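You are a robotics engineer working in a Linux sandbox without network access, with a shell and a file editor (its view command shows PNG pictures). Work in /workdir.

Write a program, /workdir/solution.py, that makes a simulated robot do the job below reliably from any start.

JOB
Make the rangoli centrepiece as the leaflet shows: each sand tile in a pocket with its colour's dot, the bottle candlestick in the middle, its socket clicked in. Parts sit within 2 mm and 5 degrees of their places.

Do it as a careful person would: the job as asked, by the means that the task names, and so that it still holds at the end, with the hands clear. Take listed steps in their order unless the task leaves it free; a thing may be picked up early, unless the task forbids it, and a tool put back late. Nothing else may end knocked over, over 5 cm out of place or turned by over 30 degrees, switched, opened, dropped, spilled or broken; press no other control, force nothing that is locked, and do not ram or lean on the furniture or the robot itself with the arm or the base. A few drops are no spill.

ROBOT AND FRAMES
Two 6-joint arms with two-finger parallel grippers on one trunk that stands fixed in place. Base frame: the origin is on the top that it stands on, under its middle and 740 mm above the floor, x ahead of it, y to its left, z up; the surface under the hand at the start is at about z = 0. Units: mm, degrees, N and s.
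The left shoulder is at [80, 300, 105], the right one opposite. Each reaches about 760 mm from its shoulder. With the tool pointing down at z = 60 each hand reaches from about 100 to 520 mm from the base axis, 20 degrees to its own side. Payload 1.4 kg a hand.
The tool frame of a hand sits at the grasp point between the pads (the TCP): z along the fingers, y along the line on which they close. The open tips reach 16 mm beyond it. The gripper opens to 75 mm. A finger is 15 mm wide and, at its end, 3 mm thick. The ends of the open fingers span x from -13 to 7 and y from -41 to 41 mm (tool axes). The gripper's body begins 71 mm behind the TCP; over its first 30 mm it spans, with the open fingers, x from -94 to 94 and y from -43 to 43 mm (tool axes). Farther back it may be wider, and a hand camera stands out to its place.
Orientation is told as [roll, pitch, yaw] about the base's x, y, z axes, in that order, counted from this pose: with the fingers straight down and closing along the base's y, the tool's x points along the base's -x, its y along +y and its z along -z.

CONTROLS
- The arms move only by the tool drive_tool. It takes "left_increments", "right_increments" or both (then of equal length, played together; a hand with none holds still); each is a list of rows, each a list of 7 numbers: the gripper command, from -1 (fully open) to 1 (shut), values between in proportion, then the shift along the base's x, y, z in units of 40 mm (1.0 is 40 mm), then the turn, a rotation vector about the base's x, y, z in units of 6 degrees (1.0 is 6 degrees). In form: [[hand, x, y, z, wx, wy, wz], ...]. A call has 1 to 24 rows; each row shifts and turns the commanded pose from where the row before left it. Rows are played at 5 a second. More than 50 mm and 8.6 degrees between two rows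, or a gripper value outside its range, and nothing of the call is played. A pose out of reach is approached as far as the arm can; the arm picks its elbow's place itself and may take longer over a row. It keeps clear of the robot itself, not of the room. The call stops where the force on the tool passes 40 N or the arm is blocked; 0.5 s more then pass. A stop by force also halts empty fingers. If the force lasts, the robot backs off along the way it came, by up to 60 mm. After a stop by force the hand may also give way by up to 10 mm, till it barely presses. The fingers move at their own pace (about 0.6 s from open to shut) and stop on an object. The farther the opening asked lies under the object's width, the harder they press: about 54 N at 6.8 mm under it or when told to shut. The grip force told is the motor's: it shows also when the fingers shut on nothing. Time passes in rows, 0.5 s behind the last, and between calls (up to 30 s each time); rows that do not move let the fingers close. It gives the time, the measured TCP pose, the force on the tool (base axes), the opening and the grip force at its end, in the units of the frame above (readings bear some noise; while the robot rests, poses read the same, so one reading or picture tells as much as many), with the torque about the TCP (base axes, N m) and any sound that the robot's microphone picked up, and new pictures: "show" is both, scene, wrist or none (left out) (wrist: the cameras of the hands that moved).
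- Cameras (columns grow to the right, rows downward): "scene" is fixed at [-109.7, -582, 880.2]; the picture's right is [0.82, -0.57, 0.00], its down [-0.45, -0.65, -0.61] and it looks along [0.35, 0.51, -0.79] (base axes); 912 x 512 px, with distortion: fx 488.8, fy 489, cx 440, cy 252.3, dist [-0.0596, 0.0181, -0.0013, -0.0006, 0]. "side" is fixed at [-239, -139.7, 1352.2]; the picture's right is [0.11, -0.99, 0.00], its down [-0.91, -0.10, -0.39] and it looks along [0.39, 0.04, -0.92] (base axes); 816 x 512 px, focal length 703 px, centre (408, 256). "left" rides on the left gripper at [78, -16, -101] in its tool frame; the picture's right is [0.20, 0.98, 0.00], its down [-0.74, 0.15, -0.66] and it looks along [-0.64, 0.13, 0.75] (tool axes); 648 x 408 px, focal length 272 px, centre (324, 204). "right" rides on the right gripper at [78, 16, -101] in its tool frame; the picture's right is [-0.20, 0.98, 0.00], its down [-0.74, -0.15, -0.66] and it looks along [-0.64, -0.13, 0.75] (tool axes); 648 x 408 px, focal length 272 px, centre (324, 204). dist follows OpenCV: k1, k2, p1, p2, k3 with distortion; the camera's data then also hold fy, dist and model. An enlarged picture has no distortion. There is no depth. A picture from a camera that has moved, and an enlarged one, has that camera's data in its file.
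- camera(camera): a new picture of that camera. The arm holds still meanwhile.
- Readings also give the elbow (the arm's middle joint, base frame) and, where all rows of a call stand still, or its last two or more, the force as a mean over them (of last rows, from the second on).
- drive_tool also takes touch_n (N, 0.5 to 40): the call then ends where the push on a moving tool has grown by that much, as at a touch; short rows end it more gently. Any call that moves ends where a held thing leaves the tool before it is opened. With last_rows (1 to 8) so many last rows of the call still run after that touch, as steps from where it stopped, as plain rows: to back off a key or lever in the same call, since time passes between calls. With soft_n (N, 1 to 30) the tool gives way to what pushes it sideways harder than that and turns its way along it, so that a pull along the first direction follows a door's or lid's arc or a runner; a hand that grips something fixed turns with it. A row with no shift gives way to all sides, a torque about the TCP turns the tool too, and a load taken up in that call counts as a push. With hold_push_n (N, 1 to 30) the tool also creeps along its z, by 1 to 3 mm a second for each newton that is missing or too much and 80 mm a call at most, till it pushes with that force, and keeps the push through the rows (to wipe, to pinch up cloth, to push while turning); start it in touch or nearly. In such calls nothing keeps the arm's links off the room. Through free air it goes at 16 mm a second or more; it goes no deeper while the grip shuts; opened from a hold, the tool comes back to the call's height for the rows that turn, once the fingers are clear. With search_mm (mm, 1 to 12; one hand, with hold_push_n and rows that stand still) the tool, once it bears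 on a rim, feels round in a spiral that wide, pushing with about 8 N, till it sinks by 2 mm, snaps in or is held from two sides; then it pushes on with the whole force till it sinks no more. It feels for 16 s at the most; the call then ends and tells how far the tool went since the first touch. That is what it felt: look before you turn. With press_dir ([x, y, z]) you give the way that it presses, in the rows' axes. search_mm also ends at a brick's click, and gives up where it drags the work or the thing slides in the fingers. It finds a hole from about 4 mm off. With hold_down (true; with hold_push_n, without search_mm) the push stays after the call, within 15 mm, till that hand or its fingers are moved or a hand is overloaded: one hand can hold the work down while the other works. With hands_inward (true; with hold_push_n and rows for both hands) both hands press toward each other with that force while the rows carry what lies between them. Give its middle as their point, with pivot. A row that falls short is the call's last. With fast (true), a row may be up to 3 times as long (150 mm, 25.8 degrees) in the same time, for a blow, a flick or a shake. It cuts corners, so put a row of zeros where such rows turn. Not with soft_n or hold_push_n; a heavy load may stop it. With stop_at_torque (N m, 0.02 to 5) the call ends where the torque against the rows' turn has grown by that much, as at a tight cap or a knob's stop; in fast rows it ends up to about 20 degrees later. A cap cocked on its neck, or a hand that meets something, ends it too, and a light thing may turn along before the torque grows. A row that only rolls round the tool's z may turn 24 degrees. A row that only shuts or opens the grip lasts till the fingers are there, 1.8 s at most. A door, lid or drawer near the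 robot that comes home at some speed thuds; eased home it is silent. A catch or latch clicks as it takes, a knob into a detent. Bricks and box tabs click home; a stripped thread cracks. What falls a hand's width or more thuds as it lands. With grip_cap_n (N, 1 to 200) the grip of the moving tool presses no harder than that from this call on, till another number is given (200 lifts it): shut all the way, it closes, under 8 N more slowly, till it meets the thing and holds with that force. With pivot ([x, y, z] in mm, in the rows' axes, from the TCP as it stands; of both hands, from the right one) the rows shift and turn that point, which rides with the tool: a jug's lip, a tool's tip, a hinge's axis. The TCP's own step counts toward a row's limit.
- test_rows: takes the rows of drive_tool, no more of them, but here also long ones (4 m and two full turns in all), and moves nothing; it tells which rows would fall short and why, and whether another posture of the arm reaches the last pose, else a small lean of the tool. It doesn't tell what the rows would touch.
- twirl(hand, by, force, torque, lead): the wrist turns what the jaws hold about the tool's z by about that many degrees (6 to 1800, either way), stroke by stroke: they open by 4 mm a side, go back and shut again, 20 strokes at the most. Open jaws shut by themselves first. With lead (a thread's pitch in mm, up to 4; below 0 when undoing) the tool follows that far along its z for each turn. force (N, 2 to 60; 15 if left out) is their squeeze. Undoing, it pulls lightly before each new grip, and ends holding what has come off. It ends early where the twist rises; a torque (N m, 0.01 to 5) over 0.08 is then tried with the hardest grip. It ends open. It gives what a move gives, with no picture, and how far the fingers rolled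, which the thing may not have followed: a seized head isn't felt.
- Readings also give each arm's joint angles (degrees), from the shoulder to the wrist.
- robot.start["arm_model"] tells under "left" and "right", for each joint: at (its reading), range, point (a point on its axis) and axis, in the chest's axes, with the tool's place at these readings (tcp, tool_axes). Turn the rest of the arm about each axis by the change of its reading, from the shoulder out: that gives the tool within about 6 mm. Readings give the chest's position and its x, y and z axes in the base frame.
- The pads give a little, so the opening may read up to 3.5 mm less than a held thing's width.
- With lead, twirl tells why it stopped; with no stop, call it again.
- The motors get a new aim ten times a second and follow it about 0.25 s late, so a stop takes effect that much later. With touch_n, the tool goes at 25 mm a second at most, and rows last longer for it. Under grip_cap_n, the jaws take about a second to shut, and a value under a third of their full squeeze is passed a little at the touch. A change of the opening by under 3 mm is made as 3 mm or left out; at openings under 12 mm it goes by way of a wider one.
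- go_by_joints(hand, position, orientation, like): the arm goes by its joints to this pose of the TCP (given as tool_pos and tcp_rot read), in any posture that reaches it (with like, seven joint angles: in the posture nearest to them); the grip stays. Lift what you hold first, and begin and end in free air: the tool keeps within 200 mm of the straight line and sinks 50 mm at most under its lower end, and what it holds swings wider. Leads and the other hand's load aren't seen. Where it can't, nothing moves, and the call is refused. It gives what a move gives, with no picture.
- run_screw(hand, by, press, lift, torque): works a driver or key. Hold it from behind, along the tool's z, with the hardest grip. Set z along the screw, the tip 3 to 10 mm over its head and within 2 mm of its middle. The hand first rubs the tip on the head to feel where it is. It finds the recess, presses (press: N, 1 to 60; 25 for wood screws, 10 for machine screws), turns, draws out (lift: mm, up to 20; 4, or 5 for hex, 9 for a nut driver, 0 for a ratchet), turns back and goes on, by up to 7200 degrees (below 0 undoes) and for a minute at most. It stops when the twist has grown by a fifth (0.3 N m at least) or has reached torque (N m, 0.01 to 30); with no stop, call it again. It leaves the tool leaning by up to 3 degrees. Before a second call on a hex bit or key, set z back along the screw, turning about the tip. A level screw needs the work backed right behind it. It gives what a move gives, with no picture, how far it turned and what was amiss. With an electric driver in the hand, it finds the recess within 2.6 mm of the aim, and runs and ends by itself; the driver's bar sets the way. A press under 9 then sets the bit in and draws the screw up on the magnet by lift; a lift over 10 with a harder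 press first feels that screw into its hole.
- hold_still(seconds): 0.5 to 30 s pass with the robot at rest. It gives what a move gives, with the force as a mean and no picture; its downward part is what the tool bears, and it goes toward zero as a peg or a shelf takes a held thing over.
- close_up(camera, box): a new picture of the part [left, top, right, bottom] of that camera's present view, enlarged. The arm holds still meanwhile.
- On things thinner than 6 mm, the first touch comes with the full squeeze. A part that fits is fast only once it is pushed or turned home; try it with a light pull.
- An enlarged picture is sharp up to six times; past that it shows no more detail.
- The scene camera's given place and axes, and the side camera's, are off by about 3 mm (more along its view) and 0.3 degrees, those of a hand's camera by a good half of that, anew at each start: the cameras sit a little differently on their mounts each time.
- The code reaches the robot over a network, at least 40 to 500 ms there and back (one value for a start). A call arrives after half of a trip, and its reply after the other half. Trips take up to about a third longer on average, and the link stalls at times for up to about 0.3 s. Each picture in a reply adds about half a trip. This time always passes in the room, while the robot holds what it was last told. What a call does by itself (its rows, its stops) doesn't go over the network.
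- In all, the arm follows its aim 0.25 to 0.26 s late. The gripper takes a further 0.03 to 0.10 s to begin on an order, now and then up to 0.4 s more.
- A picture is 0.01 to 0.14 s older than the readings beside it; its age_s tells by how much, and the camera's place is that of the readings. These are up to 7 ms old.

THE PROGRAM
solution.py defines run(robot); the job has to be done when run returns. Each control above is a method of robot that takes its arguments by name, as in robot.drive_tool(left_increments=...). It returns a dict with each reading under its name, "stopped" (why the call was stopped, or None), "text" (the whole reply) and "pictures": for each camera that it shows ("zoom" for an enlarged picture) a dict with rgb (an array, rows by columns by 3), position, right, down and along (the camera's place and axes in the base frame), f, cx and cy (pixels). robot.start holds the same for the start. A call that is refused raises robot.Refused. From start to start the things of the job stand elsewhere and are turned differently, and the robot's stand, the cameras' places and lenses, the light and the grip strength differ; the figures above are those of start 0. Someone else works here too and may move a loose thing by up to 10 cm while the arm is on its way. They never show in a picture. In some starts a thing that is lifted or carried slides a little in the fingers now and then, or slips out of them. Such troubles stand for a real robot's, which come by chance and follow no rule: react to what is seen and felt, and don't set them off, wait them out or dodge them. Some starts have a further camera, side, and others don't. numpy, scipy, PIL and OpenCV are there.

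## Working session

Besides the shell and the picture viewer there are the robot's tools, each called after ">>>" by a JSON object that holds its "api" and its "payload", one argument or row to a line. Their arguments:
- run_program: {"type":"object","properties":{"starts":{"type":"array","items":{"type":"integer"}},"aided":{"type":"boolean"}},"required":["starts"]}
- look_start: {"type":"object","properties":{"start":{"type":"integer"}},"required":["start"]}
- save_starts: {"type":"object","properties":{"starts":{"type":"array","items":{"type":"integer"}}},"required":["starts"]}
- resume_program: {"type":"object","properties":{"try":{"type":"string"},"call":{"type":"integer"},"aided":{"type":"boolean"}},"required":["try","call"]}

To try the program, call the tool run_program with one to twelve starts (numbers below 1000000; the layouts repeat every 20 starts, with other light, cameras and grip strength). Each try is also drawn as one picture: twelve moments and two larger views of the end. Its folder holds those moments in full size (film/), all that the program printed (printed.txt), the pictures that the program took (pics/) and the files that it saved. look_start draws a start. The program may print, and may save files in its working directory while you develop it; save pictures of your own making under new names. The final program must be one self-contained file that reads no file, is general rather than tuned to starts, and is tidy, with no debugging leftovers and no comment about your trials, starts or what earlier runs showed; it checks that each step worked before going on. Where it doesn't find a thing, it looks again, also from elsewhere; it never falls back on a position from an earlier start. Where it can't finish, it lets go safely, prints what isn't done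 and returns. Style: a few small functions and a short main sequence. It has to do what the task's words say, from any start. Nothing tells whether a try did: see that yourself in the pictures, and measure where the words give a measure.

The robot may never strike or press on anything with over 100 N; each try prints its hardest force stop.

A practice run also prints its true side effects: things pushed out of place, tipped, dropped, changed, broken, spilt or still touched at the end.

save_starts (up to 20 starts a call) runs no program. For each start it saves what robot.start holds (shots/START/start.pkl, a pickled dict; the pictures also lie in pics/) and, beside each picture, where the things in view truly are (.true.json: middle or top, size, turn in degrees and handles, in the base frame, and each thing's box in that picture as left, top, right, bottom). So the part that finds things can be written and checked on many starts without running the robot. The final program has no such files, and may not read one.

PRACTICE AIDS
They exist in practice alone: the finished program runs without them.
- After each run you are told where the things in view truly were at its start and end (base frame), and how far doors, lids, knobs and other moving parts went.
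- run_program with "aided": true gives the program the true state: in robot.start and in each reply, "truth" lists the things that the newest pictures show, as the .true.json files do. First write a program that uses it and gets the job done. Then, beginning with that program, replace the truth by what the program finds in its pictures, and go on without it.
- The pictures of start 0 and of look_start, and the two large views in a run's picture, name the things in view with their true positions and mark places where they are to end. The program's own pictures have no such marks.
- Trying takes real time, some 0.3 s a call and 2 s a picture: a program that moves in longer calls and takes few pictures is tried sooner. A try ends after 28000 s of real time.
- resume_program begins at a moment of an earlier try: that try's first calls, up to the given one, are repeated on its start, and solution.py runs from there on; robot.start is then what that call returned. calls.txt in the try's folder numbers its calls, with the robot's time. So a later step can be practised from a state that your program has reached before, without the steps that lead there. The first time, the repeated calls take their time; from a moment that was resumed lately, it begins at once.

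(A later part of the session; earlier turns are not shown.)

```bash
cd /workdir; cmp solution.py runs/046_start30001/solution.py && echo same; ls runs | tail -15; cat dev/finals.py
```

```text
same
044_start20018
044_start20019
044_start20031
046_start20018
046_start30000
046_start30001
046_start30002
046_start30004
046_start30005
046_start30006
046_start30007
046_start30008
046_start30009
046_start30017
046_start30018
import glob,sys,os,cv2,numpy as np
ims=[]
for r in sorted(glob.glob(f'/workdir/runs/{sys.argv[1]}_*')):
    z=sorted(glob.glob(r+'/pics/*_zoom.png'),key=lambda f:int(os.path.basename(f).split('_')[0]))
    w=[f for f in sorted(glob.glob(r+'/pics/*.png'),key=lambda f:int(os.path.basename(f).split('_')[0])) if 'zoom' not in f]
    last=cv2.imread(sorted(glob.glob(r+'/film/*.png'))[-1])
    a=cv2.resize(cv2.imread(w[-1]),(400,252),interpolation=cv2.INTER_AREA);b=cv2.resize(cv2.imread(z[-1]),(400,252),interpolation=cv2.INTER_AREA)
    h,W=last.shape[:2];c=last[int(h*.25):int(h*.75),int(W*.33):int(W*.61)];c=cv2.resize(c,(200,252),interpolation=cv2.INTER_CUBIC)
    im=np.hstack([a,b,c]);cv2.putText(im,r.split('start')[-1],(5,20),0,.7,(255,255,0),2);ims.append(im)
while len(ims)%2: ims.append(ims[0]*0)
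cv2.imwrite('/workdir/v/a.png',np.vstack([np.hstack(ims[k:k+2]) for k in range(0,len(ims),2)]))
```

```bash
cd /workdir; cat runs/046_start30006/printed.txt; cat runs/046_start30006/calls.txt | cut -c1-220 | head -120
```

```text
Trouble: not found: ring, dish
Trouble: not found: ring, dish
Trouble: not found: ring, dish, candle
Not done: yellow petal, red petal, yellow petal, red petal, yellow petal, red petal, white diamond, blue diamond, white diamond, blue diamond, white diamond, blue diamond, bottle, ring, socket, dish, candle
1 5.2 s drive_tool
2 10.4 s drive_tool
3 14.8 s drive_tool
4 14.8 s camera
5 18.2 s drive_tool
6 18.3 s camera
7 21.5 s drive_tool
8 21.6 s camera
9 24.8 s drive_tool
10 24.9 s camera
11 29.3 s drive_tool
12 29.4 s camera
13 33.9 s drive_tool
14 34.0 s camera
15 37.8 s drive_tool
16 37.8 s camera
17 41.2 s drive_tool
18 41.3 s camera
19 44.9 s drive_tool
20 45.0 s camera
21 48.7 s drive_tool
22 48.8 s camera
23 51.5 s drive_tool
24 55.8 s drive_tool
25 55.9 s camera
26 59.3 s drive_tool
27 59.4 s camera
28 62.6 s drive_tool
29 62.7 s camera
30 65.9 s drive_tool
31 65.9 s camera
32 70.1 s drive_tool
33 70.2 s camera
34 74.8 s drive_tool
35 74.9 s camera
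36 78.7 s drive_tool
37 78.8 s camera
38 82.2 s drive_tool
39 82.2 s camera
40 86.0 s drive_tool
41 86.1 s camera
42 89.9 s drive_tool
43 90.0 s camera
44 95.4 s drive_tool
45 101.0 s drive_tool
46 101.8 s drive_tool
47 101.8 s close_up
48 104.6 s drive_tool
49 104.7 s close_up
50 111.1 s drive_tool
51 114.7 s drive_tool
52 114.8 s close_up
53 117.5 s drive_tool
54 117.6 s close_up
55 123.8 s drive_tool
56 127.8 s drive_tool
57 133.4 s drive_tool
58 136.8 s drive_tool
59 136.9 s close_up
60 143.2 s drive_tool
61 145.9 s drive_tool
62 146.0 s close_up
63 152.1 s drive_tool
64 155.1 s drive_tool
65 155.2 s close_up
66 161.8 s drive_tool
67 164.6 s drive_tool
68 164.7 s close_up
69 183.2 s drive_tool
70 188.8 s drive_tool
71 193.2 s drive_tool
72 193.3 s close_up
73 198.9 s drive_tool
74 201.3 s drive_tool
75 201.4 s close_up
76 205.1 s drive_tool
77 205.2 s close_up
78 207.6 s drive_tool
79 207.7 s close_up
80 211.2 s drive_tool
81 211.2 s close_up
82 216.9 s drive_tool
83 219.1 s drive_tool
84 224.2 s drive_tool
85 224.3 s close_up
86 230.0 s drive_tool
87 233.2 s drive_tool
88 233.3 s close_up
89 239.2 s drive_tool
90 242.6 s drive_tool
91 242.7 s close_up
92 246.4 s drive_tool
93 246.5 s close_up
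94 250.3 s drive_tool
95 250.4 s close_up
96 271.0 s drive_tool
97 271.1 s camera
98 276.8 s drive_tool
99 276.9 s camera
100 281.5 s drive_tool
101 281.6 s camera
102 285.4 s drive_tool
103 285.5 s camera
104 293.5 s drive_tool
105 298.9 s drive_tool
106 304.9 s drive_tool
107 310.1 s drive_tool
108 310.2 s camera
109 312.7 s drive_tool
110 312.8 s camera
111 319.5 s drive_tool
112 321.5 s drive_tool
113 321.6 s camera
114 326.6 s drive_tool
115 332.5 s drive_tool
116 334.5 s drive_tool
117 334.6 s camera
118 341.0 s drive_tool
119 342.8 s drive_tool
120 348.3 s drive_tool
```

```bash
cd /workdir; python dev/finals.py 046; sed -n 1,520p solution.py
```

```text
"""Build the rangoli centrepiece: tiles into their pockets, then the bottle candlestick.

The slate's printed dots calibrate both arms and their hand cameras. Every part is found by colour,
measured by its edges before the grasp and again in the fingers, and checked once it is let go.
Units are mm, degrees and N; poses are 4 x 4 matrices.
"""
from collections import Counter
from contextlib import suppress
from functools import cache, cached_property
from itertools import product
from types import SimpleNamespace

import cv2
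import numpy as np
from numpy.linalg import inv, norm
from scipy.optimize import least_squares
from scipy.spatial import ConvexHull, cKDTree

cv2.setNumThreads(1)
RNG = np.random.default_rng(1)


class Trouble(Exception):
    """A step did not work."""


# ---------------------------------------------------------------- poses

def sin(angle):
    return np.sin(np.radians(angle))


def cos(angle):
    return np.cos(np.radians(angle))


def bearing(x, y):
    return np.degrees(np.arctan2(y, x))


def pose(x=0, y=0, z=0, rx=0, ry=0, rz=0):
    """A shift and a rotation vector."""
    T = np.eye(4)
    T[:3, :3] = cv2.Rodrigues(np.radians([rx, ry, rz], dtype=float))[0]
    T[:3, 3] = x, y, z
    return T


def between(A, B):
    """The shift and the rotation vector from A to B, in the axes that both are given in."""
    R = B[:3, :3] @ A[:3, :3].T
    axis = np.array([R[2, 1] - R[1, 2], R[0, 2] - R[2, 0], R[1, 0] - R[0, 1]]) / 2
    return np.r_[B[:3, 3] - A[:3, 3], axis * bearing((np.trace(R) - 1) / 2, norm(axis)) / (norm(axis) + 1e-12)]


def moved(T, step):
    """T shifted and turned about its own origin; undoes between()."""
    out = pose(0, 0, 0, *step[3:]) @ T
    out[:3, 3] = T[:3, 3] + step[:3]
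    return out


def apply(T, points):
    return np.asarray(points, float) @ T[:3, :3].T + T[:3, 3]


def heading(T):
    return bearing(T[0, 0], T[1, 0])


def tilt(T):
    return bearing(T[2, 2], norm(T[:2, 2]))


# ---------------------------------------------------------------- the arms

SIDE = {"left": -1, "right": 1}
UPPER_ARM, FOREARM, FOREARM_BEND, WRIST, WRIST_TO_TCP = 264.05, 252.25, 13.77, 74.0, np.array([44.0, 0, 166.3])
JOINT_LOW, JOINT_HIGH = np.array([-118, -86, 28, -87.5, -86, -117]), np.array([118, 116, 173, 87.5, 86, 117])
FINGERS_DOWN = pose(ry=180)
# Mean and spread of an arm's errors: base place and tilt, joint zeros, sag, camera mount, play of the first joint.
ERROR_MEAN = np.array([0] * 11 + [0.45, 0.9, 1.1, 1.5] + [0] * 6 + [0.11])
ERROR_SPREAD = np.array([5] * 3 + [1] * 2 + [2] * 6 + [0.3, 0.5, 0.4, 0.8] + [2] * 3 + [0.2] * 3 + [0.05])


def arm_base(hand):
    return np.array([60, -300 * SIDE[hand], 105])


def links(hand, q):
    """Poses of the elbow, the wrist and the tool for six joint angles."""
    elbow = pose(*arm_base(hand), rz=q[0]) @ pose(20, ry=q[1]) @ pose(z=UPPER_ARM, ry=q[2] - FOREARM_BEND)
    wrist = elbow @ pose(z=FOREARM, ry=q[3] + FOREARM_BEND)
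    return elbow, wrist, wrist @ pose(z=WRIST, rx=q[4]) @ pose(rz=q[5]) @ pose(*WRIST_TO_TCP)


def joints(hand, T):
    """Joint angles for a tool pose; out of reach they break the elbow's limit."""
    x, y, z = apply(T, -WRIST_TO_TCP) - arm_base(hand)
    ahead = 1 if abs(bearing(x, y)) < 120 else -1
    swing = bearing(ahead * x, ahead * y)
    R = pose(rz=-swing) @ T
    pitch = bearing(R[2, 2], R[0, 2]) % 360
    out, up = ahead * np.hypot(x, y) - 20 - WRIST * sin(pitch), z - WRIST * cos(pitch)
    fold = (out ** 2 + up ** 2 - UPPER_ARM ** 2 - FOREARM ** 2) / (2 * UPPER_ARM * FOREARM)
    fold = np.degrees(np.arccos(np.clip(fold, -1, 1)))
    shoulder = bearing(up, out) - bearing(UPPER_ARM + FOREARM * cos(fold), FOREARM * sin(fold))
    elbow = fold + FOREARM_BEND
    return np.array([swing, shoulder, elbow, pitch - shoulder - elbow,
                     -np.degrees(np.arcsin(R[1, 2])), bearing(R[1, 1], R[1, 0])])


def leeway(q):
    """Degrees left to the nearest joint limit."""
    return min((q - JOINT_LOW).min(), (JOINT_HIGH - q).min())


def balls(hand, q):
    """Balls (x, y, z, radius) that cover an arm: eight up to the elbow, five on the forearm, three on the hand."""
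    base, (elbow, wrist, tool) = pose(*arm_base(hand), rz=q[0]), links(hand, q)
    middles = [apply(base, [(0, 0, -60), (0, 0, 0)]), np.linspace(apply(base, [20, 0, 0]), elbow[:3, 3], 7)[:-1],
               np.linspace(elbow[:3, 3], wrist[:3, 3], 5), apply(wrist, [-80, 0, WRIST]),
               apply(tool, [(-37, 0, -51), (78, 17 * SIDE[hand], -120)])]
    return np.c_[np.vstack(middles), [52] * 2 + [36] * 6 + [58] * 5 + [48, 76, 30]]


def gap(some, others):
    return (norm(some[:, None, :3] - others[:, :3], axis=2) - some[:, 3:] - others[:, 3]).min()


def true_tool(hand, errors, q, play=0):
    """Where the tool really is when the motors read q."""
    elbow = UPPER_ARM * sin(q[1])
    forearm = FOREARM * sin(q[1] + q[2] - FOREARM_BEND)
    grip = (WRIST + 56 * cos(q[4])) * sin(q[1:4].sum()) + 9 * cos(q[5]) * cos(q[1:4].sum())
    load = np.array([(3.5 * elbow + 2.2 * forearm + grip) / 1000, (2.2 * forearm + grip) / 1000, grip / 200,
                     0.28 * sin(q[4]) * cos(q[1:4].sum())])
    T = links(hand, q + errors[5:11] + np.r_[errors[21] * play, errors[11:15] * load, 0])[2]
    return pose(*arm_base(hand)) @ pose(*errors[:5]) @ pose(*-arm_base(hand)) @ T

# ---------------------------------------------------------------- pictures

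# Greenness, warmth and brightness, each from and to, with the table's green as the standard.
COLOURS = {"green": (0.14, 0.5, -0.2, 0.25, 60, 999), "white": (-0.13, 0.12, -0.12, 0.2, 165, 999),
           "cream": (-0.1, 0.24, 0.13, 0.52, 110, 999), "red": (-1.1, -0.42, 0.45, 1, 55, 999),
           "blue": (-1, -0.1, -1, -0.4, 25, 999), "yellow": (0.25, 1, 0.45, 1, 115, 999),
           "orange": (-0.42, 0.15, 0.35, 1, 70, 999), "brass": (-0.3, 0.55, 0.45, 1, 30, 225),
           "wood": (-0.05, 0.1, 0.42, 0.72, 80, 999), "shade": (-0.05, 0.05, 0, 0.35, 90, 999)}


def bits_of(names):
    return sum(1 << k for k, colour in enumerate(COLOURS) if colour in names.split())


class View:
    """A hand camera's picture; its pose follows the arm's calibration."""

    def __init__(self, arm, picture):
        self.arm, self.rgb, self.width, self.play = arm, picture["rgb"], arm.width, arm.play
        self.f, self.centre = picture["f"], np.array([picture["cx"], picture["cy"]]) - 0.5
        self.q = joints(arm.hand, camera_pose(picture) @ inv(arm.mount))
        self.update()

    def update(self):
        self.tool = true_tool(self.arm.hand, self.arm.errors, self.q, self.play)
        self.T = self.tool @ self.arm.mount @ pose(*self.arm.errors[15:21])

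    @cached_property
    def colours(self):
        return colour_bits(balanced(self))

    def mask(self, colours):
        return (self.colours & bits_of(colours) > 0).astype(np.uint8)

    def pixels(self, points):
        P = apply(inv(self.T), points)
        return P[..., :2] / np.maximum(P[..., 2:], 1) * self.f + self.centre

    def scale(self, points):
        """Pixels per mm at these points."""
        return self.f / np.maximum(apply(inv(self.T), points)[..., 2], 1)

    def ground(self, pixels, z):
        ray = np.insert((pixels - self.centre) / self.f, 2, 1, axis=-1) @ self.T[:3, :3].T
        return self.T[:3, 3] + ray * (z - self.T[2, 3]) / np.minimum(ray[..., 2:], -0.05)

    def contains(self, pixels, border=0):
        return ((pixels >= border) & (pixels <= np.array(self.rgb.shape[1::-1]) - 1 - border)).all(-1)


def camera_pose(picture):
    T = np.eye(4)
    T[:3] = np.transpose([picture[key] for key in ("right", "down", "along", "position")])
    return T


def sample(image, pixels):
    flat = np.clip(pixels, -9, 9999).reshape(len(pixels), -1, 2).astype(np.float32)
    return cv2.remap(image, flat, None, cv2.INTER_LINEAR).reshape(pixels.shape[:-1] + image.shape[2:])


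# ---------------------------------------------------------------- the slate (its frame is on its top face)

SLATE_TOP, SLATE_RADIUS, POCKET_DEPTH = 20, 124, 6
DOTS = np.array([(r * cos(a + turn), r * sin(a + turn), z, size) for turn in range(0, 360, 60) for r, a, z, size in [
    (74, 0, -6.1, 6.5), (95, 30, -6.1, 6.5), (40, 30, 0, 1.5), (48, 30, 0, 2.1), (58, 30, 0, 2.9), (113, 0, 0, 3.4),
    (115, 8, 0, 2.5), (115, -8, 0, 2.5), (117, 15, 0, 1.7), (117, -15, 0, 1.7)]])


def bright_dots(view):
    """Middle and radius, in pixels, of each small bright ellipse."""
    grey = cv2.GaussianBlur(view.rgb.max(2).astype(np.float32), (0, 0), 0.6)
    grey -= cv2.morphologyEx(grey, cv2.MORPH_OPEN, np.ones((int(view.f / 7),) * 2, np.uint8))
    found = []
    for level in (45, 85):
        _, labels, boxes, _ = cv2.connectedComponentsWithStats((grey > level).astype(np.uint8), connectivity=4)
        for label, (x, y, w, h, area) in enumerate(boxes):
            if 3 < area and w * h < 2.5 * area and max(w, h) < view.f / 6 and view.contains(
                    np.array([[x, y], [x + w, y + h]]), 2).all():
                crop = np.s_[y - 1:y + h + 1, x - 1:x + w + 1]
                own = (labels[crop] == label).astype(np.uint8)
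                weight = np.clip((grey[crop] / np.percentile(grey[crop][own > 0], 80) - 0.25) / 0.55, 0, 1)
                m = cv2.moments((weight * cv2.dilate(own, None)).astype(np.float32))
                dot = x - 1 + m["m10"] / m["m00"], y - 1 + m["m01"] / m["m00"], np.sqrt(m["m00"] / np.pi)
                is_ellipse = m["m00"] ** 2 > 10.5 * np.sqrt(max(m["mu20"] * m["mu02"] - m["mu11"] ** 2, 0))
                if is_ellipse and all(np.hypot(dot[0] - u, dot[1] - v) > 2 for u, v, _ in found):
                    found.append(dot)
    return np.reshape(found, (-1, 3))


def dot_radius(view, points, size):
    """Pixels that a level dot's radius comes to."""
    ray = view.T[:3, 3] - points
    return size * view.scale(points) ** 1.5 * np.sqrt(np.abs(ray[:, 2]) / view.f)


def slate_guesses(view, dots):
    """Likely slate poses, by a vote of the dots."""
    points = view.ground(dots[:, :2], SLATE_TOP)
    size = dots[:, 2] / dot_radius(view, points, 1)
    i, j = np.nonzero((np.abs(np.log(size[:, None] / DOTS[:, 3])) < 0.4) & (norm(points, axis=1) < 800)[:, None])
    votes = []
    for turn, scale in product(range(0, 60, 2) if len(i) else (), (0.9, 1, 1.1)):
        middles = points[i, :2] - scale * apply(pose(rz=turn), DOTS[j, :3])[:, :2]
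        count = cKDTree(middles).query_ball_point(middles, 4, return_length=True)
        votes.append((count.max(), *middles[count.argmax()], turn, scale))
    eye = view.T[:3, 3]
    return [pose(*eye + ([x, y, SLATE_TOP] - eye) / scale, rz=turn) for _, x, y, turn, scale in sorted(votes)[:-5:-1]]


def match_slate(views, dots, S, reaches):
    """Refine the slate's pose on ever nearer dots; gives the number of dots matched and the pose."""
    start = S
    for reach in reaches:
        pairs = []
        for view, seen in zip(views, dots):
            points = apply(S, DOTS[:, :3])
            miss, k = cKDTree(seen[:, :2]).query(view.pixels(points))
            ratio = seen[k, 2] / (dot_radius(view, points, DOTS[:, 3]) + 0.3)
            good = (miss < reach * view.scale(points) + 0.4) & (ratio > 0.6) & (ratio < 1.5)
            pairs.append((view, DOTS[good, :3], seen[k[good], :2]))
        count = sum(len(model) for _, model, _ in pairs)
        if count < 6:
            return 0, start
        S = moved(start, least_squares(lambda x: np.concatenate(
            [(view.pixels(apply(moved(start, x), model)) - seen).ravel() for view, model, seen in pairs]
            + [x * 0.03]), between(start, S), loss="cauchy", f_scale=0.3 * max(1, reach), xtol=1e-3).x)
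    return count, S


def see_slate(views, expected=None):
    """The slate's pose as these pictures (all from one place) show it, or None."""
    dots = [np.vstack([bright_dots(view), [-99, -99, 1]]) for view in views]
    count, S = (0, None) if expected is None else match_slate(views, dots, expected, (3, 2, 1, 0.5, 0.4))
    if count < 12:
        fits = [match_slate(views, dots, guess, (5, 4, 3, 2, 1, 0.5)) for guess in slate_guesses(views[0], dots[0])]
        count, S = max([(count + 2, S)] * (count > 0) + [fit for fit in fits if fit[0] > 13] + [(0, None)],
                       key=lambda fit: fit[0])
    if count < 10 or tilt(S) > 12:
        return None
    return S if expected is None else S @ pose(rz=60 * round((heading(expected) - heading(S)) / 60))


def calibrate(arms, sightings, S):
    """Fit the arms' errors and the slate's place to the sightings (view, slate in camera); gives the slate's pose."""
    def misfit(x):
        for arm, errors in zip(arms, x[3:].reshape(len(arms), -1)):
            arm.errors = ERROR_MEAN + ERROR_SPREAD * errors
        slate, out = pose(x[0], x[1], SLATE_TOP, rz=x[2]), [x[3:]]
        for view, seen in sightings:
            view.update()
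            out.append(between(slate, view.T @ seen) / [0.5, 0.5, 0.5, 0.12, 0.12, 0.12] * 200 / max(200, seen[2, 3]))
        return np.concatenate(out)

    x = np.r_[S[:2, 3], heading(S), np.ravel([(arm.errors - ERROR_MEAN) / ERROR_SPREAD for arm in arms])]
    x = least_squares(misfit, x, max_nfev=8, ftol=1e-2, method="trf", x_scale="jac").x
    x = least_squares(misfit, x, loss="soft_l1", f_scale=2, max_nfev=8, ftol=1e-2, x_scale="jac").x
    residues = np.abs(misfit(x))
    if residues[:len(x) - 3].max() > 4.5 or (residues[len(x) - 3:].reshape(-1, 6).max(1) > 8).sum() > 2:
        raise Trouble("the slate has not stood still")
    return pose(x[0], x[1], SLATE_TOP, rz=x[2])


# ---------------------------------------------------------------- shapes

class Shape:
    """An outline swept along a profile of (scale, height, colour from there on), from the foot up the outside."""

    def __init__(self, outline, profile):
        colours = np.array([step[2] for step in profile[:-1]])
        self.outline, self.bits = np.array(outline, float), np.array([bits_of(names) for names in colours])
        scale, z = np.array([step[:2] for step in profile], float).T
        V = self.corners = np.array([np.insert(self.outline * s, 2, h, axis=1) for s, h in zip(scale, z)])
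        W = self.next = np.roll(V, -1, axis=1)
        self.normals = np.cross(W[1:] - V[:-1], V[1:] - W[:-1])
        self.triangles = np.concatenate([np.stack(t, 2).reshape(-1, 3, 3) for t in (
            (V[:-1], W[:-1], W[1:]), (V[:-1], W[1:], V[1:]))])
        bend, named = np.diff(bearing(np.diff(scale), np.diff(z))), colours != ""
        self.drawn = (cos(bend) < 0.8) | (colours[1:] != colours[:-1]) & named[1:] & named[:-1]
        self.height, self.skin = z.max(), np.vstack([V, (V + W) / 2])[:, ::1 + len(outline) // 12].reshape(-1, 3)

    def facing(self, T, eye):
        return ((apply(inv(T), eye) - self.corners[:-1]) * self.normals).sum(2) > 0

    def patch(self, T, eye, colours):
        """Corners of the faces of these colours that face the eye."""
        faces = self.facing(T, eye) & (self.bits & bits_of(colours) > 0)[:, None]
        return apply(T, np.vstack([V[rings][faces] for V in (self.corners, self.next) for rings in np.s_[:-1, 1:]]))

    def edges(self, T, eye):
        """Points along the creases and outlines that face the eye, their directions, and the colours to each side."""
        V, W, front = apply(T, self.corners), apply(T, self.next), self.facing(T, eye)
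        around = (front[1:] != front[:-1]) | (front[1:] & self.drawn[:, None])
        upward = front != np.roll(front, 1, axis=1)
        a, b = np.vstack([V[1:-1][around], V[:-1][upward]]), np.vstack([W[1:-1][around], V[1:][upward]])
        counts = np.round(norm(b - a, axis=1) / 1.5).astype(int)
        share = np.concatenate([(np.arange(n) + 0.5) / max(n, 1) for n in counts])
        a, along = np.repeat(a, counts, 0), np.repeat(b - a, counts, 0)
        bits = self.bits[:, None] * front
        sides = np.vstack([np.dstack([bits[:-1], bits[1:]])[around], np.dstack([bits, np.roll(bits, 1, 1)])[upward]])
        return a + share[:, None] * along, along / norm(along, axis=1, keepdims=True), np.repeat(sides, counts, 0)


def prism(outline, height):
    return Shape(outline, [(0, 0, ""), (1, 0, ""), (1, height, ""), (0, height, "")])


CIRCLE = [(cos(a), sin(a)) for a in range(0, 360, 10)]
PETAL = [(-27.7, 0), (-8, -12), (6, -15), (17, -11.3), (27.9, 0), (17, 11.3), (6, 15), (-8, 12)]
DIAMOND = [(-19.8, 0), (0, -12), (19.8, 0), (0, 12)]
TILES = {"yellow petal": PETAL, "red petal": PETAL, "white diamond": DIAMOND, "blue diamond": DIAMOND}
TILE_FACES = {kind: kind.split()[0].replace("white", "white shade") for kind in TILES}
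PROFILES = {
    "bottle": [(0, 0, ""), (23, 0, ""), (26.3, 4, "glass"), (26.9, 12, "blue"), (26.9, 30, "band"), (26.9, 36, "red"),
               (26.9, 58, "band"), (26.9, 64, "yellow brass"), (26.9, 86, "brass orange"), (24, 99, "brass orange"),
               (19.7, 105.5, ""), (14.3, 110.5, ""), (12.8, 115, "glass"), (13.2, 122, "blue"), (13, 136, "glass"),
               (12.1, 137.5, ""), (13.5, 144, ""), (12.6, 150, ""), (9.5, 150, ""), (9.5, 125, "")],
    "ring": [(16.6, 0, ""), (21, 0, ""), (23.2, 1.5, "orange"), (23.2, 10.3, "wood"), (21.4, 12.1, "orange"),
             (16.9, 12.1, "wood"), (15.5, 10.7, ""), (15.5, 0.8, ""), (16.6, 0, ""), (21, 0, "")],
    "socket": [(0, 0, ""), (7.5, 0, ""), (8.7, 3, ""), (8.7, 12, ""), (17, 12, "brass"), (17, 16, "brass"),
               (13, 16, "brass"), (13, 36.8, "brass"), (11.7, 38, "brass"), (10.4, 36.8, ""), (10.4, 18, ""),
               (0, 18, "")],
    "dish": [(15, 0, ""), (25.5, 0, ""), (28, 2, ""), (28, 11, "white"), (26.3, 11, "white"), (26.3, 3, "white"),
             (13.4, 3, ""), (13.4, 1, ""), (15, 0, ""), (25.5, 0, "")],
    "candle": [(0, 0, ""), (8.8, 0, ""), (10, 1.7, ""), (10, 12, "cream white wood"), (10, 74.6, "cream white"),
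               (0, 74.6, "")]}
SHAPES = {kind: Shape(TILES[kind], [(0, 0, ""), (0.83, 0, "foot"), (1, 1.2, "wood"), (1, 9, face), (1, 18, face),
                                    (0, 18, "")]) for kind, face in TILE_FACES.items()}
SHAPES.update({kind: Shape(CIRCLE, profile) for kind, profile in PROFILES.items()})
UPPER_ARM_SHAPE = prism(np.array(CIRCLE[::6]) * 50, UPPER_ARM + 50)


def corners_of(kind, T):
    return apply(T, SHAPES[kind].skin)


def hand_blocks(hand, width):
    """The hand as blocks, each between two rectangles (x from, x to, y from, y to, z) in the tool's axes."""
    levels = [(-5, 3, 16), (-18, 7, 0), (-48, 19, -32), (-88, 32, -50)]
    fingers = [[(x, 7, side * width / 2, side * (width / 2 + thick), z) for x, thick, z in pair]
               for side in (-1, 1) for pair in zip(levels, levels[1:])]
    half, y = max(48, width / 2 + 32), 16 * SIDE[hand]
    boxes = [(-94, 7, -half, half, -57, -85), (-94, -15, -30, 30, -85, -170), (62, 94, y - 22, y + 22, -86, -135)]
    return fingers + [[(*box[:4], z) for z in box[4:]] for box in boxes]


def block_points(block, across, along):
    return np.array([(x, y, z) for x0, x1, y0, y1, z in np.linspace(*block, 2 + (block[0][4] - block[1][4]) // along)
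                     for x in np.linspace(x0, x1, 2 + int((x1 - x0) / across))
                     for y in np.linspace(y0, y1, 2 + int(abs(y1 - y0) / across))])


@cache
def hand_points(hand, width):
    return np.vstack([block_points(block, 14, 4 if k < 6 else 14) for k, block in enumerate(hand_blocks(hand, width))])


@cache
def grasp_points(hand, opening, width):
    """Points of the open hand, and of its fingertips once they have closed."""
    closed = hand_points(hand, width)
    return np.vstack([hand_points(hand, opening), closed[closed[:, 2] > 4]])


@cache
def finger_triangles(hand, width):
    blocks = [block_points(block, 999, 999) for block in hand_blocks(hand, width)[:7]]
    return np.concatenate([corners[ConvexHull(corners).simplices] for corners in blocks])


def triangles_of(solids):
    """Each solid is a shape and its pose."""
    return np.concatenate([apply(T, shape.triangles) for shape, T in solids])


def hidden(points, eye, triangles):
    """Which points the triangles hide from the eye."""
    triangles = (triangles - eye)[np.abs(np.linalg.det(triangles - eye)) > 1]
    a, b, c = ((points - eye).astype(np.float32) @ m.T for m in inv(triangles).astype(np.float32).transpose(2, 0, 1))
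    return ((a > 0) & (b > 0) & (c > 0) & (a + b + c > 1 + 1 / norm(points - eye, axis=1, keepdims=True))).any(1)


def in_sight(view, points, solids):
    """Which points are in the picture, and hidden neither by the solids nor by the camera's own hand and upper arm."""
    elbow, _, tool = links(view.arm.hand, view.q)
    upper_arm = view.tool @ inv(tool) @ elbow @ pose(ry=FOREARM_BEND - view.q[2]) @ pose(z=-UPPER_ARM - 50)
    screens = [apply(view.tool, finger_triangles(view.arm.hand, round(view.width - 0.5))),
               triangles_of([(UPPER_ARM_SHAPE, upper_arm), *solids])]
    clear = view.contains(view.pixels(points), 4)
    if clear.any():
        clear[clear] = ~hidden(points[clear], view.T[:3, 3], np.vstack(screens))
    return clear


# ---------------------------------------------------------------- measuring a part by its edges

def edge_clues(view, shape, T, reach, others):
    """For each visible edge point: how a step of the pose moves it, and where (mm) and how clearly edges cross it."""
    points, along, sides = shape.edges(T, view.T[:3, 3])
    keep = in_sight(view, points, [(shape, T), *others])
    if keep.sum() < 3:
        return np.zeros((0, 6)), np.zeros((0, 4)), np.zeros((0, 4)), np.zeros((0, 1))
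    points, along, sides = points[keep], along[keep], sides[keep].T[..., None]
    pixels, scale = view.pixels(points), view.scale(points)[:, None]
    along = view.pixels(points + along) - pixels
    across = along[:, ::-1] * [1, -1] / (norm(along, axis=1, keepdims=True) + 1e-9)
    own = apply(inv(T), points)
    slopes = np.transpose([((view.pixels(apply(moved(T, step), own)) - pixels) * across).sum(1)
                           for step in np.eye(6) / 10]) * 10 / scale
    grain = max(0.12, 0.6 / scale.mean())
    offsets = np.arange(-reach - 4 * grain, reach + 4 * grain, grain)
    image = cv2.medianBlur(view.rgb, int(1.4 * scale.mean()) | 1).astype(np.float32)
    image = cv2.GaussianBlur(image, (0, 0), grain * scale.mean())
    strip = sum(sample(image, (pixels + k * along)[:, None] + (across * scale)[:, None] * offsets[:, None])
                for k in np.linspace(-1.2, 1.2, 7)) / 7
    contrast = norm(strip[:, 2:] - strip[:, :-2], axis=2) / np.sqrt(strip[:, 1:-1].mean(2) + 20)
    left, mid, right = contrast[:, :-2], contrast[:, 1:-1], contrast[:, 2:]
    places = offsets[2:-2] + grain * np.clip((right - left) / (4 * mid - 2 * left - 2 * right + 1e-9), -0.5, 0.5)
    strength = np.where((mid >= left) & (mid > right), np.minimum(mid, 4) ** 2, 0)
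    strength *= mid / (cv2.dilate(mid, np.ones((1, 7))) + 1e-9)
    colours = colour_bits(strip * view.arm.gain, 0.12)
    fitting = ((sides == 0) | (sides & [colours[:, :-4], colours[:, 4:]] > 0)).all(0) & (strength > 0)
    strength *= np.where(fitting | ~fitting.any(1, keepdims=True), 1, 0.05)
    best = np.argsort(-strength + np.abs(places) / 10, axis=1)[:, :4]
    return slopes, np.take_along_axis(places, best, 1), np.take_along_axis(strength, best, 1), grain + 0 * scale


def fit_edges(views, shape, T, spread, reach=3, others=()):
    """The pose that fits the edges best, mostly within spread of T, and the share of its edges that were found."""
    start, stiffness = T, 1 / np.square(spread)
    for reach, tries in ((reach, 60), (1.5, 12), (1.2, 1)):
        slopes, places, strength, grain = map(np.concatenate, zip(
            *[edge_clues(view, shape, T, reach, others) for view in views]))
        if len(slopes) < 12:
            return start, 0
        steps = np.random.default_rng(0).normal(size=(tries, 6)) * np.minimum(spread, reach / 2) * np.linspace(
            0, 2, tries)[:, None]
        for blur in np.geomspace(reach / 4, 0.12, 10):
            variance, strain = blur ** 2 + grain ** 2, 4 + (steps - between(T, start)) ** 2 @ stiffness
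            weight = strength * np.exp(-0.5 * (places - (steps @ slopes.T)[..., None]) ** 2 / variance)
            support, pull = weight.sum(2), stiffness * 10 / strain[:, None] * len(slopes) / 20
            weight /= (support[..., None] + 1) * variance
            H = slopes.T * weight.sum(2)[:, None] @ slopes + pull[:, None] * np.eye(6)
            g = (weight * places).sum(2) @ slopes + pull * between(T, start)
            steps = np.linalg.solve(H, g[..., None])[..., 0]
        best = np.argmax(20 * np.log1p(support).mean(1) - 5 * np.log(strain))
        T = moved(T, steps[best])
    return T, (support[best] > 0.7).mean()


# ---------------------------------------------------------------- finding parts by their colours

TABLE_GREEN = np.array([160, 185, 157])
# The colours whose blobs give a part away, the big parts first.
KEYS = [("bottle", "red"), ("bottle", "red yellow brass"), ("dish", "white"), ("ring", "orange"),
        *[(kind, kind.split()[0]) for kind in TILES], ("candle", "cream white"), ("socket", "brass")]


def tints(rgb):
    r, g, b = np.moveaxis(rgb, -1, 0)
    brightness = np.maximum(np.maximum(r, g), b) + 1
    return (2 * g - r - b) / brightness, (r - b) / brightness, brightness


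def colour_bits(rgb, slack=0):
    """For each pixel, one bit for each colour that it may have."""
    green, warm, bright = tints(rgb.astype(np.float32))
    return sum(((green > a - slack) & (green < b + slack) & (warm > c - slack) & (warm < d + slack)
                & (bright > e * (1 - 4 * slack)) & (bright < f * (1 + slack))).astype(np.uint16) << k
               for k, (a, b, c, d, e, f) in enumerate(COLOURS.values()))


def colour_cast(views):
    """The gains that undo a camera's colour cast, from what is bright in the middle of the table."""
    rgb = np.vstack([sample(view.rgb, view.pixels(MAP_POINTS[120:325:3, 150:650:3])).reshape(-1, 3) for view in views])
    bright = rgb.max(1)
    return TABLE_GREEN / np.median(rgb[bright > 0.7 * np.percentile(bright[bright > 0], 90)], axis=0)


def balanced(view):
```

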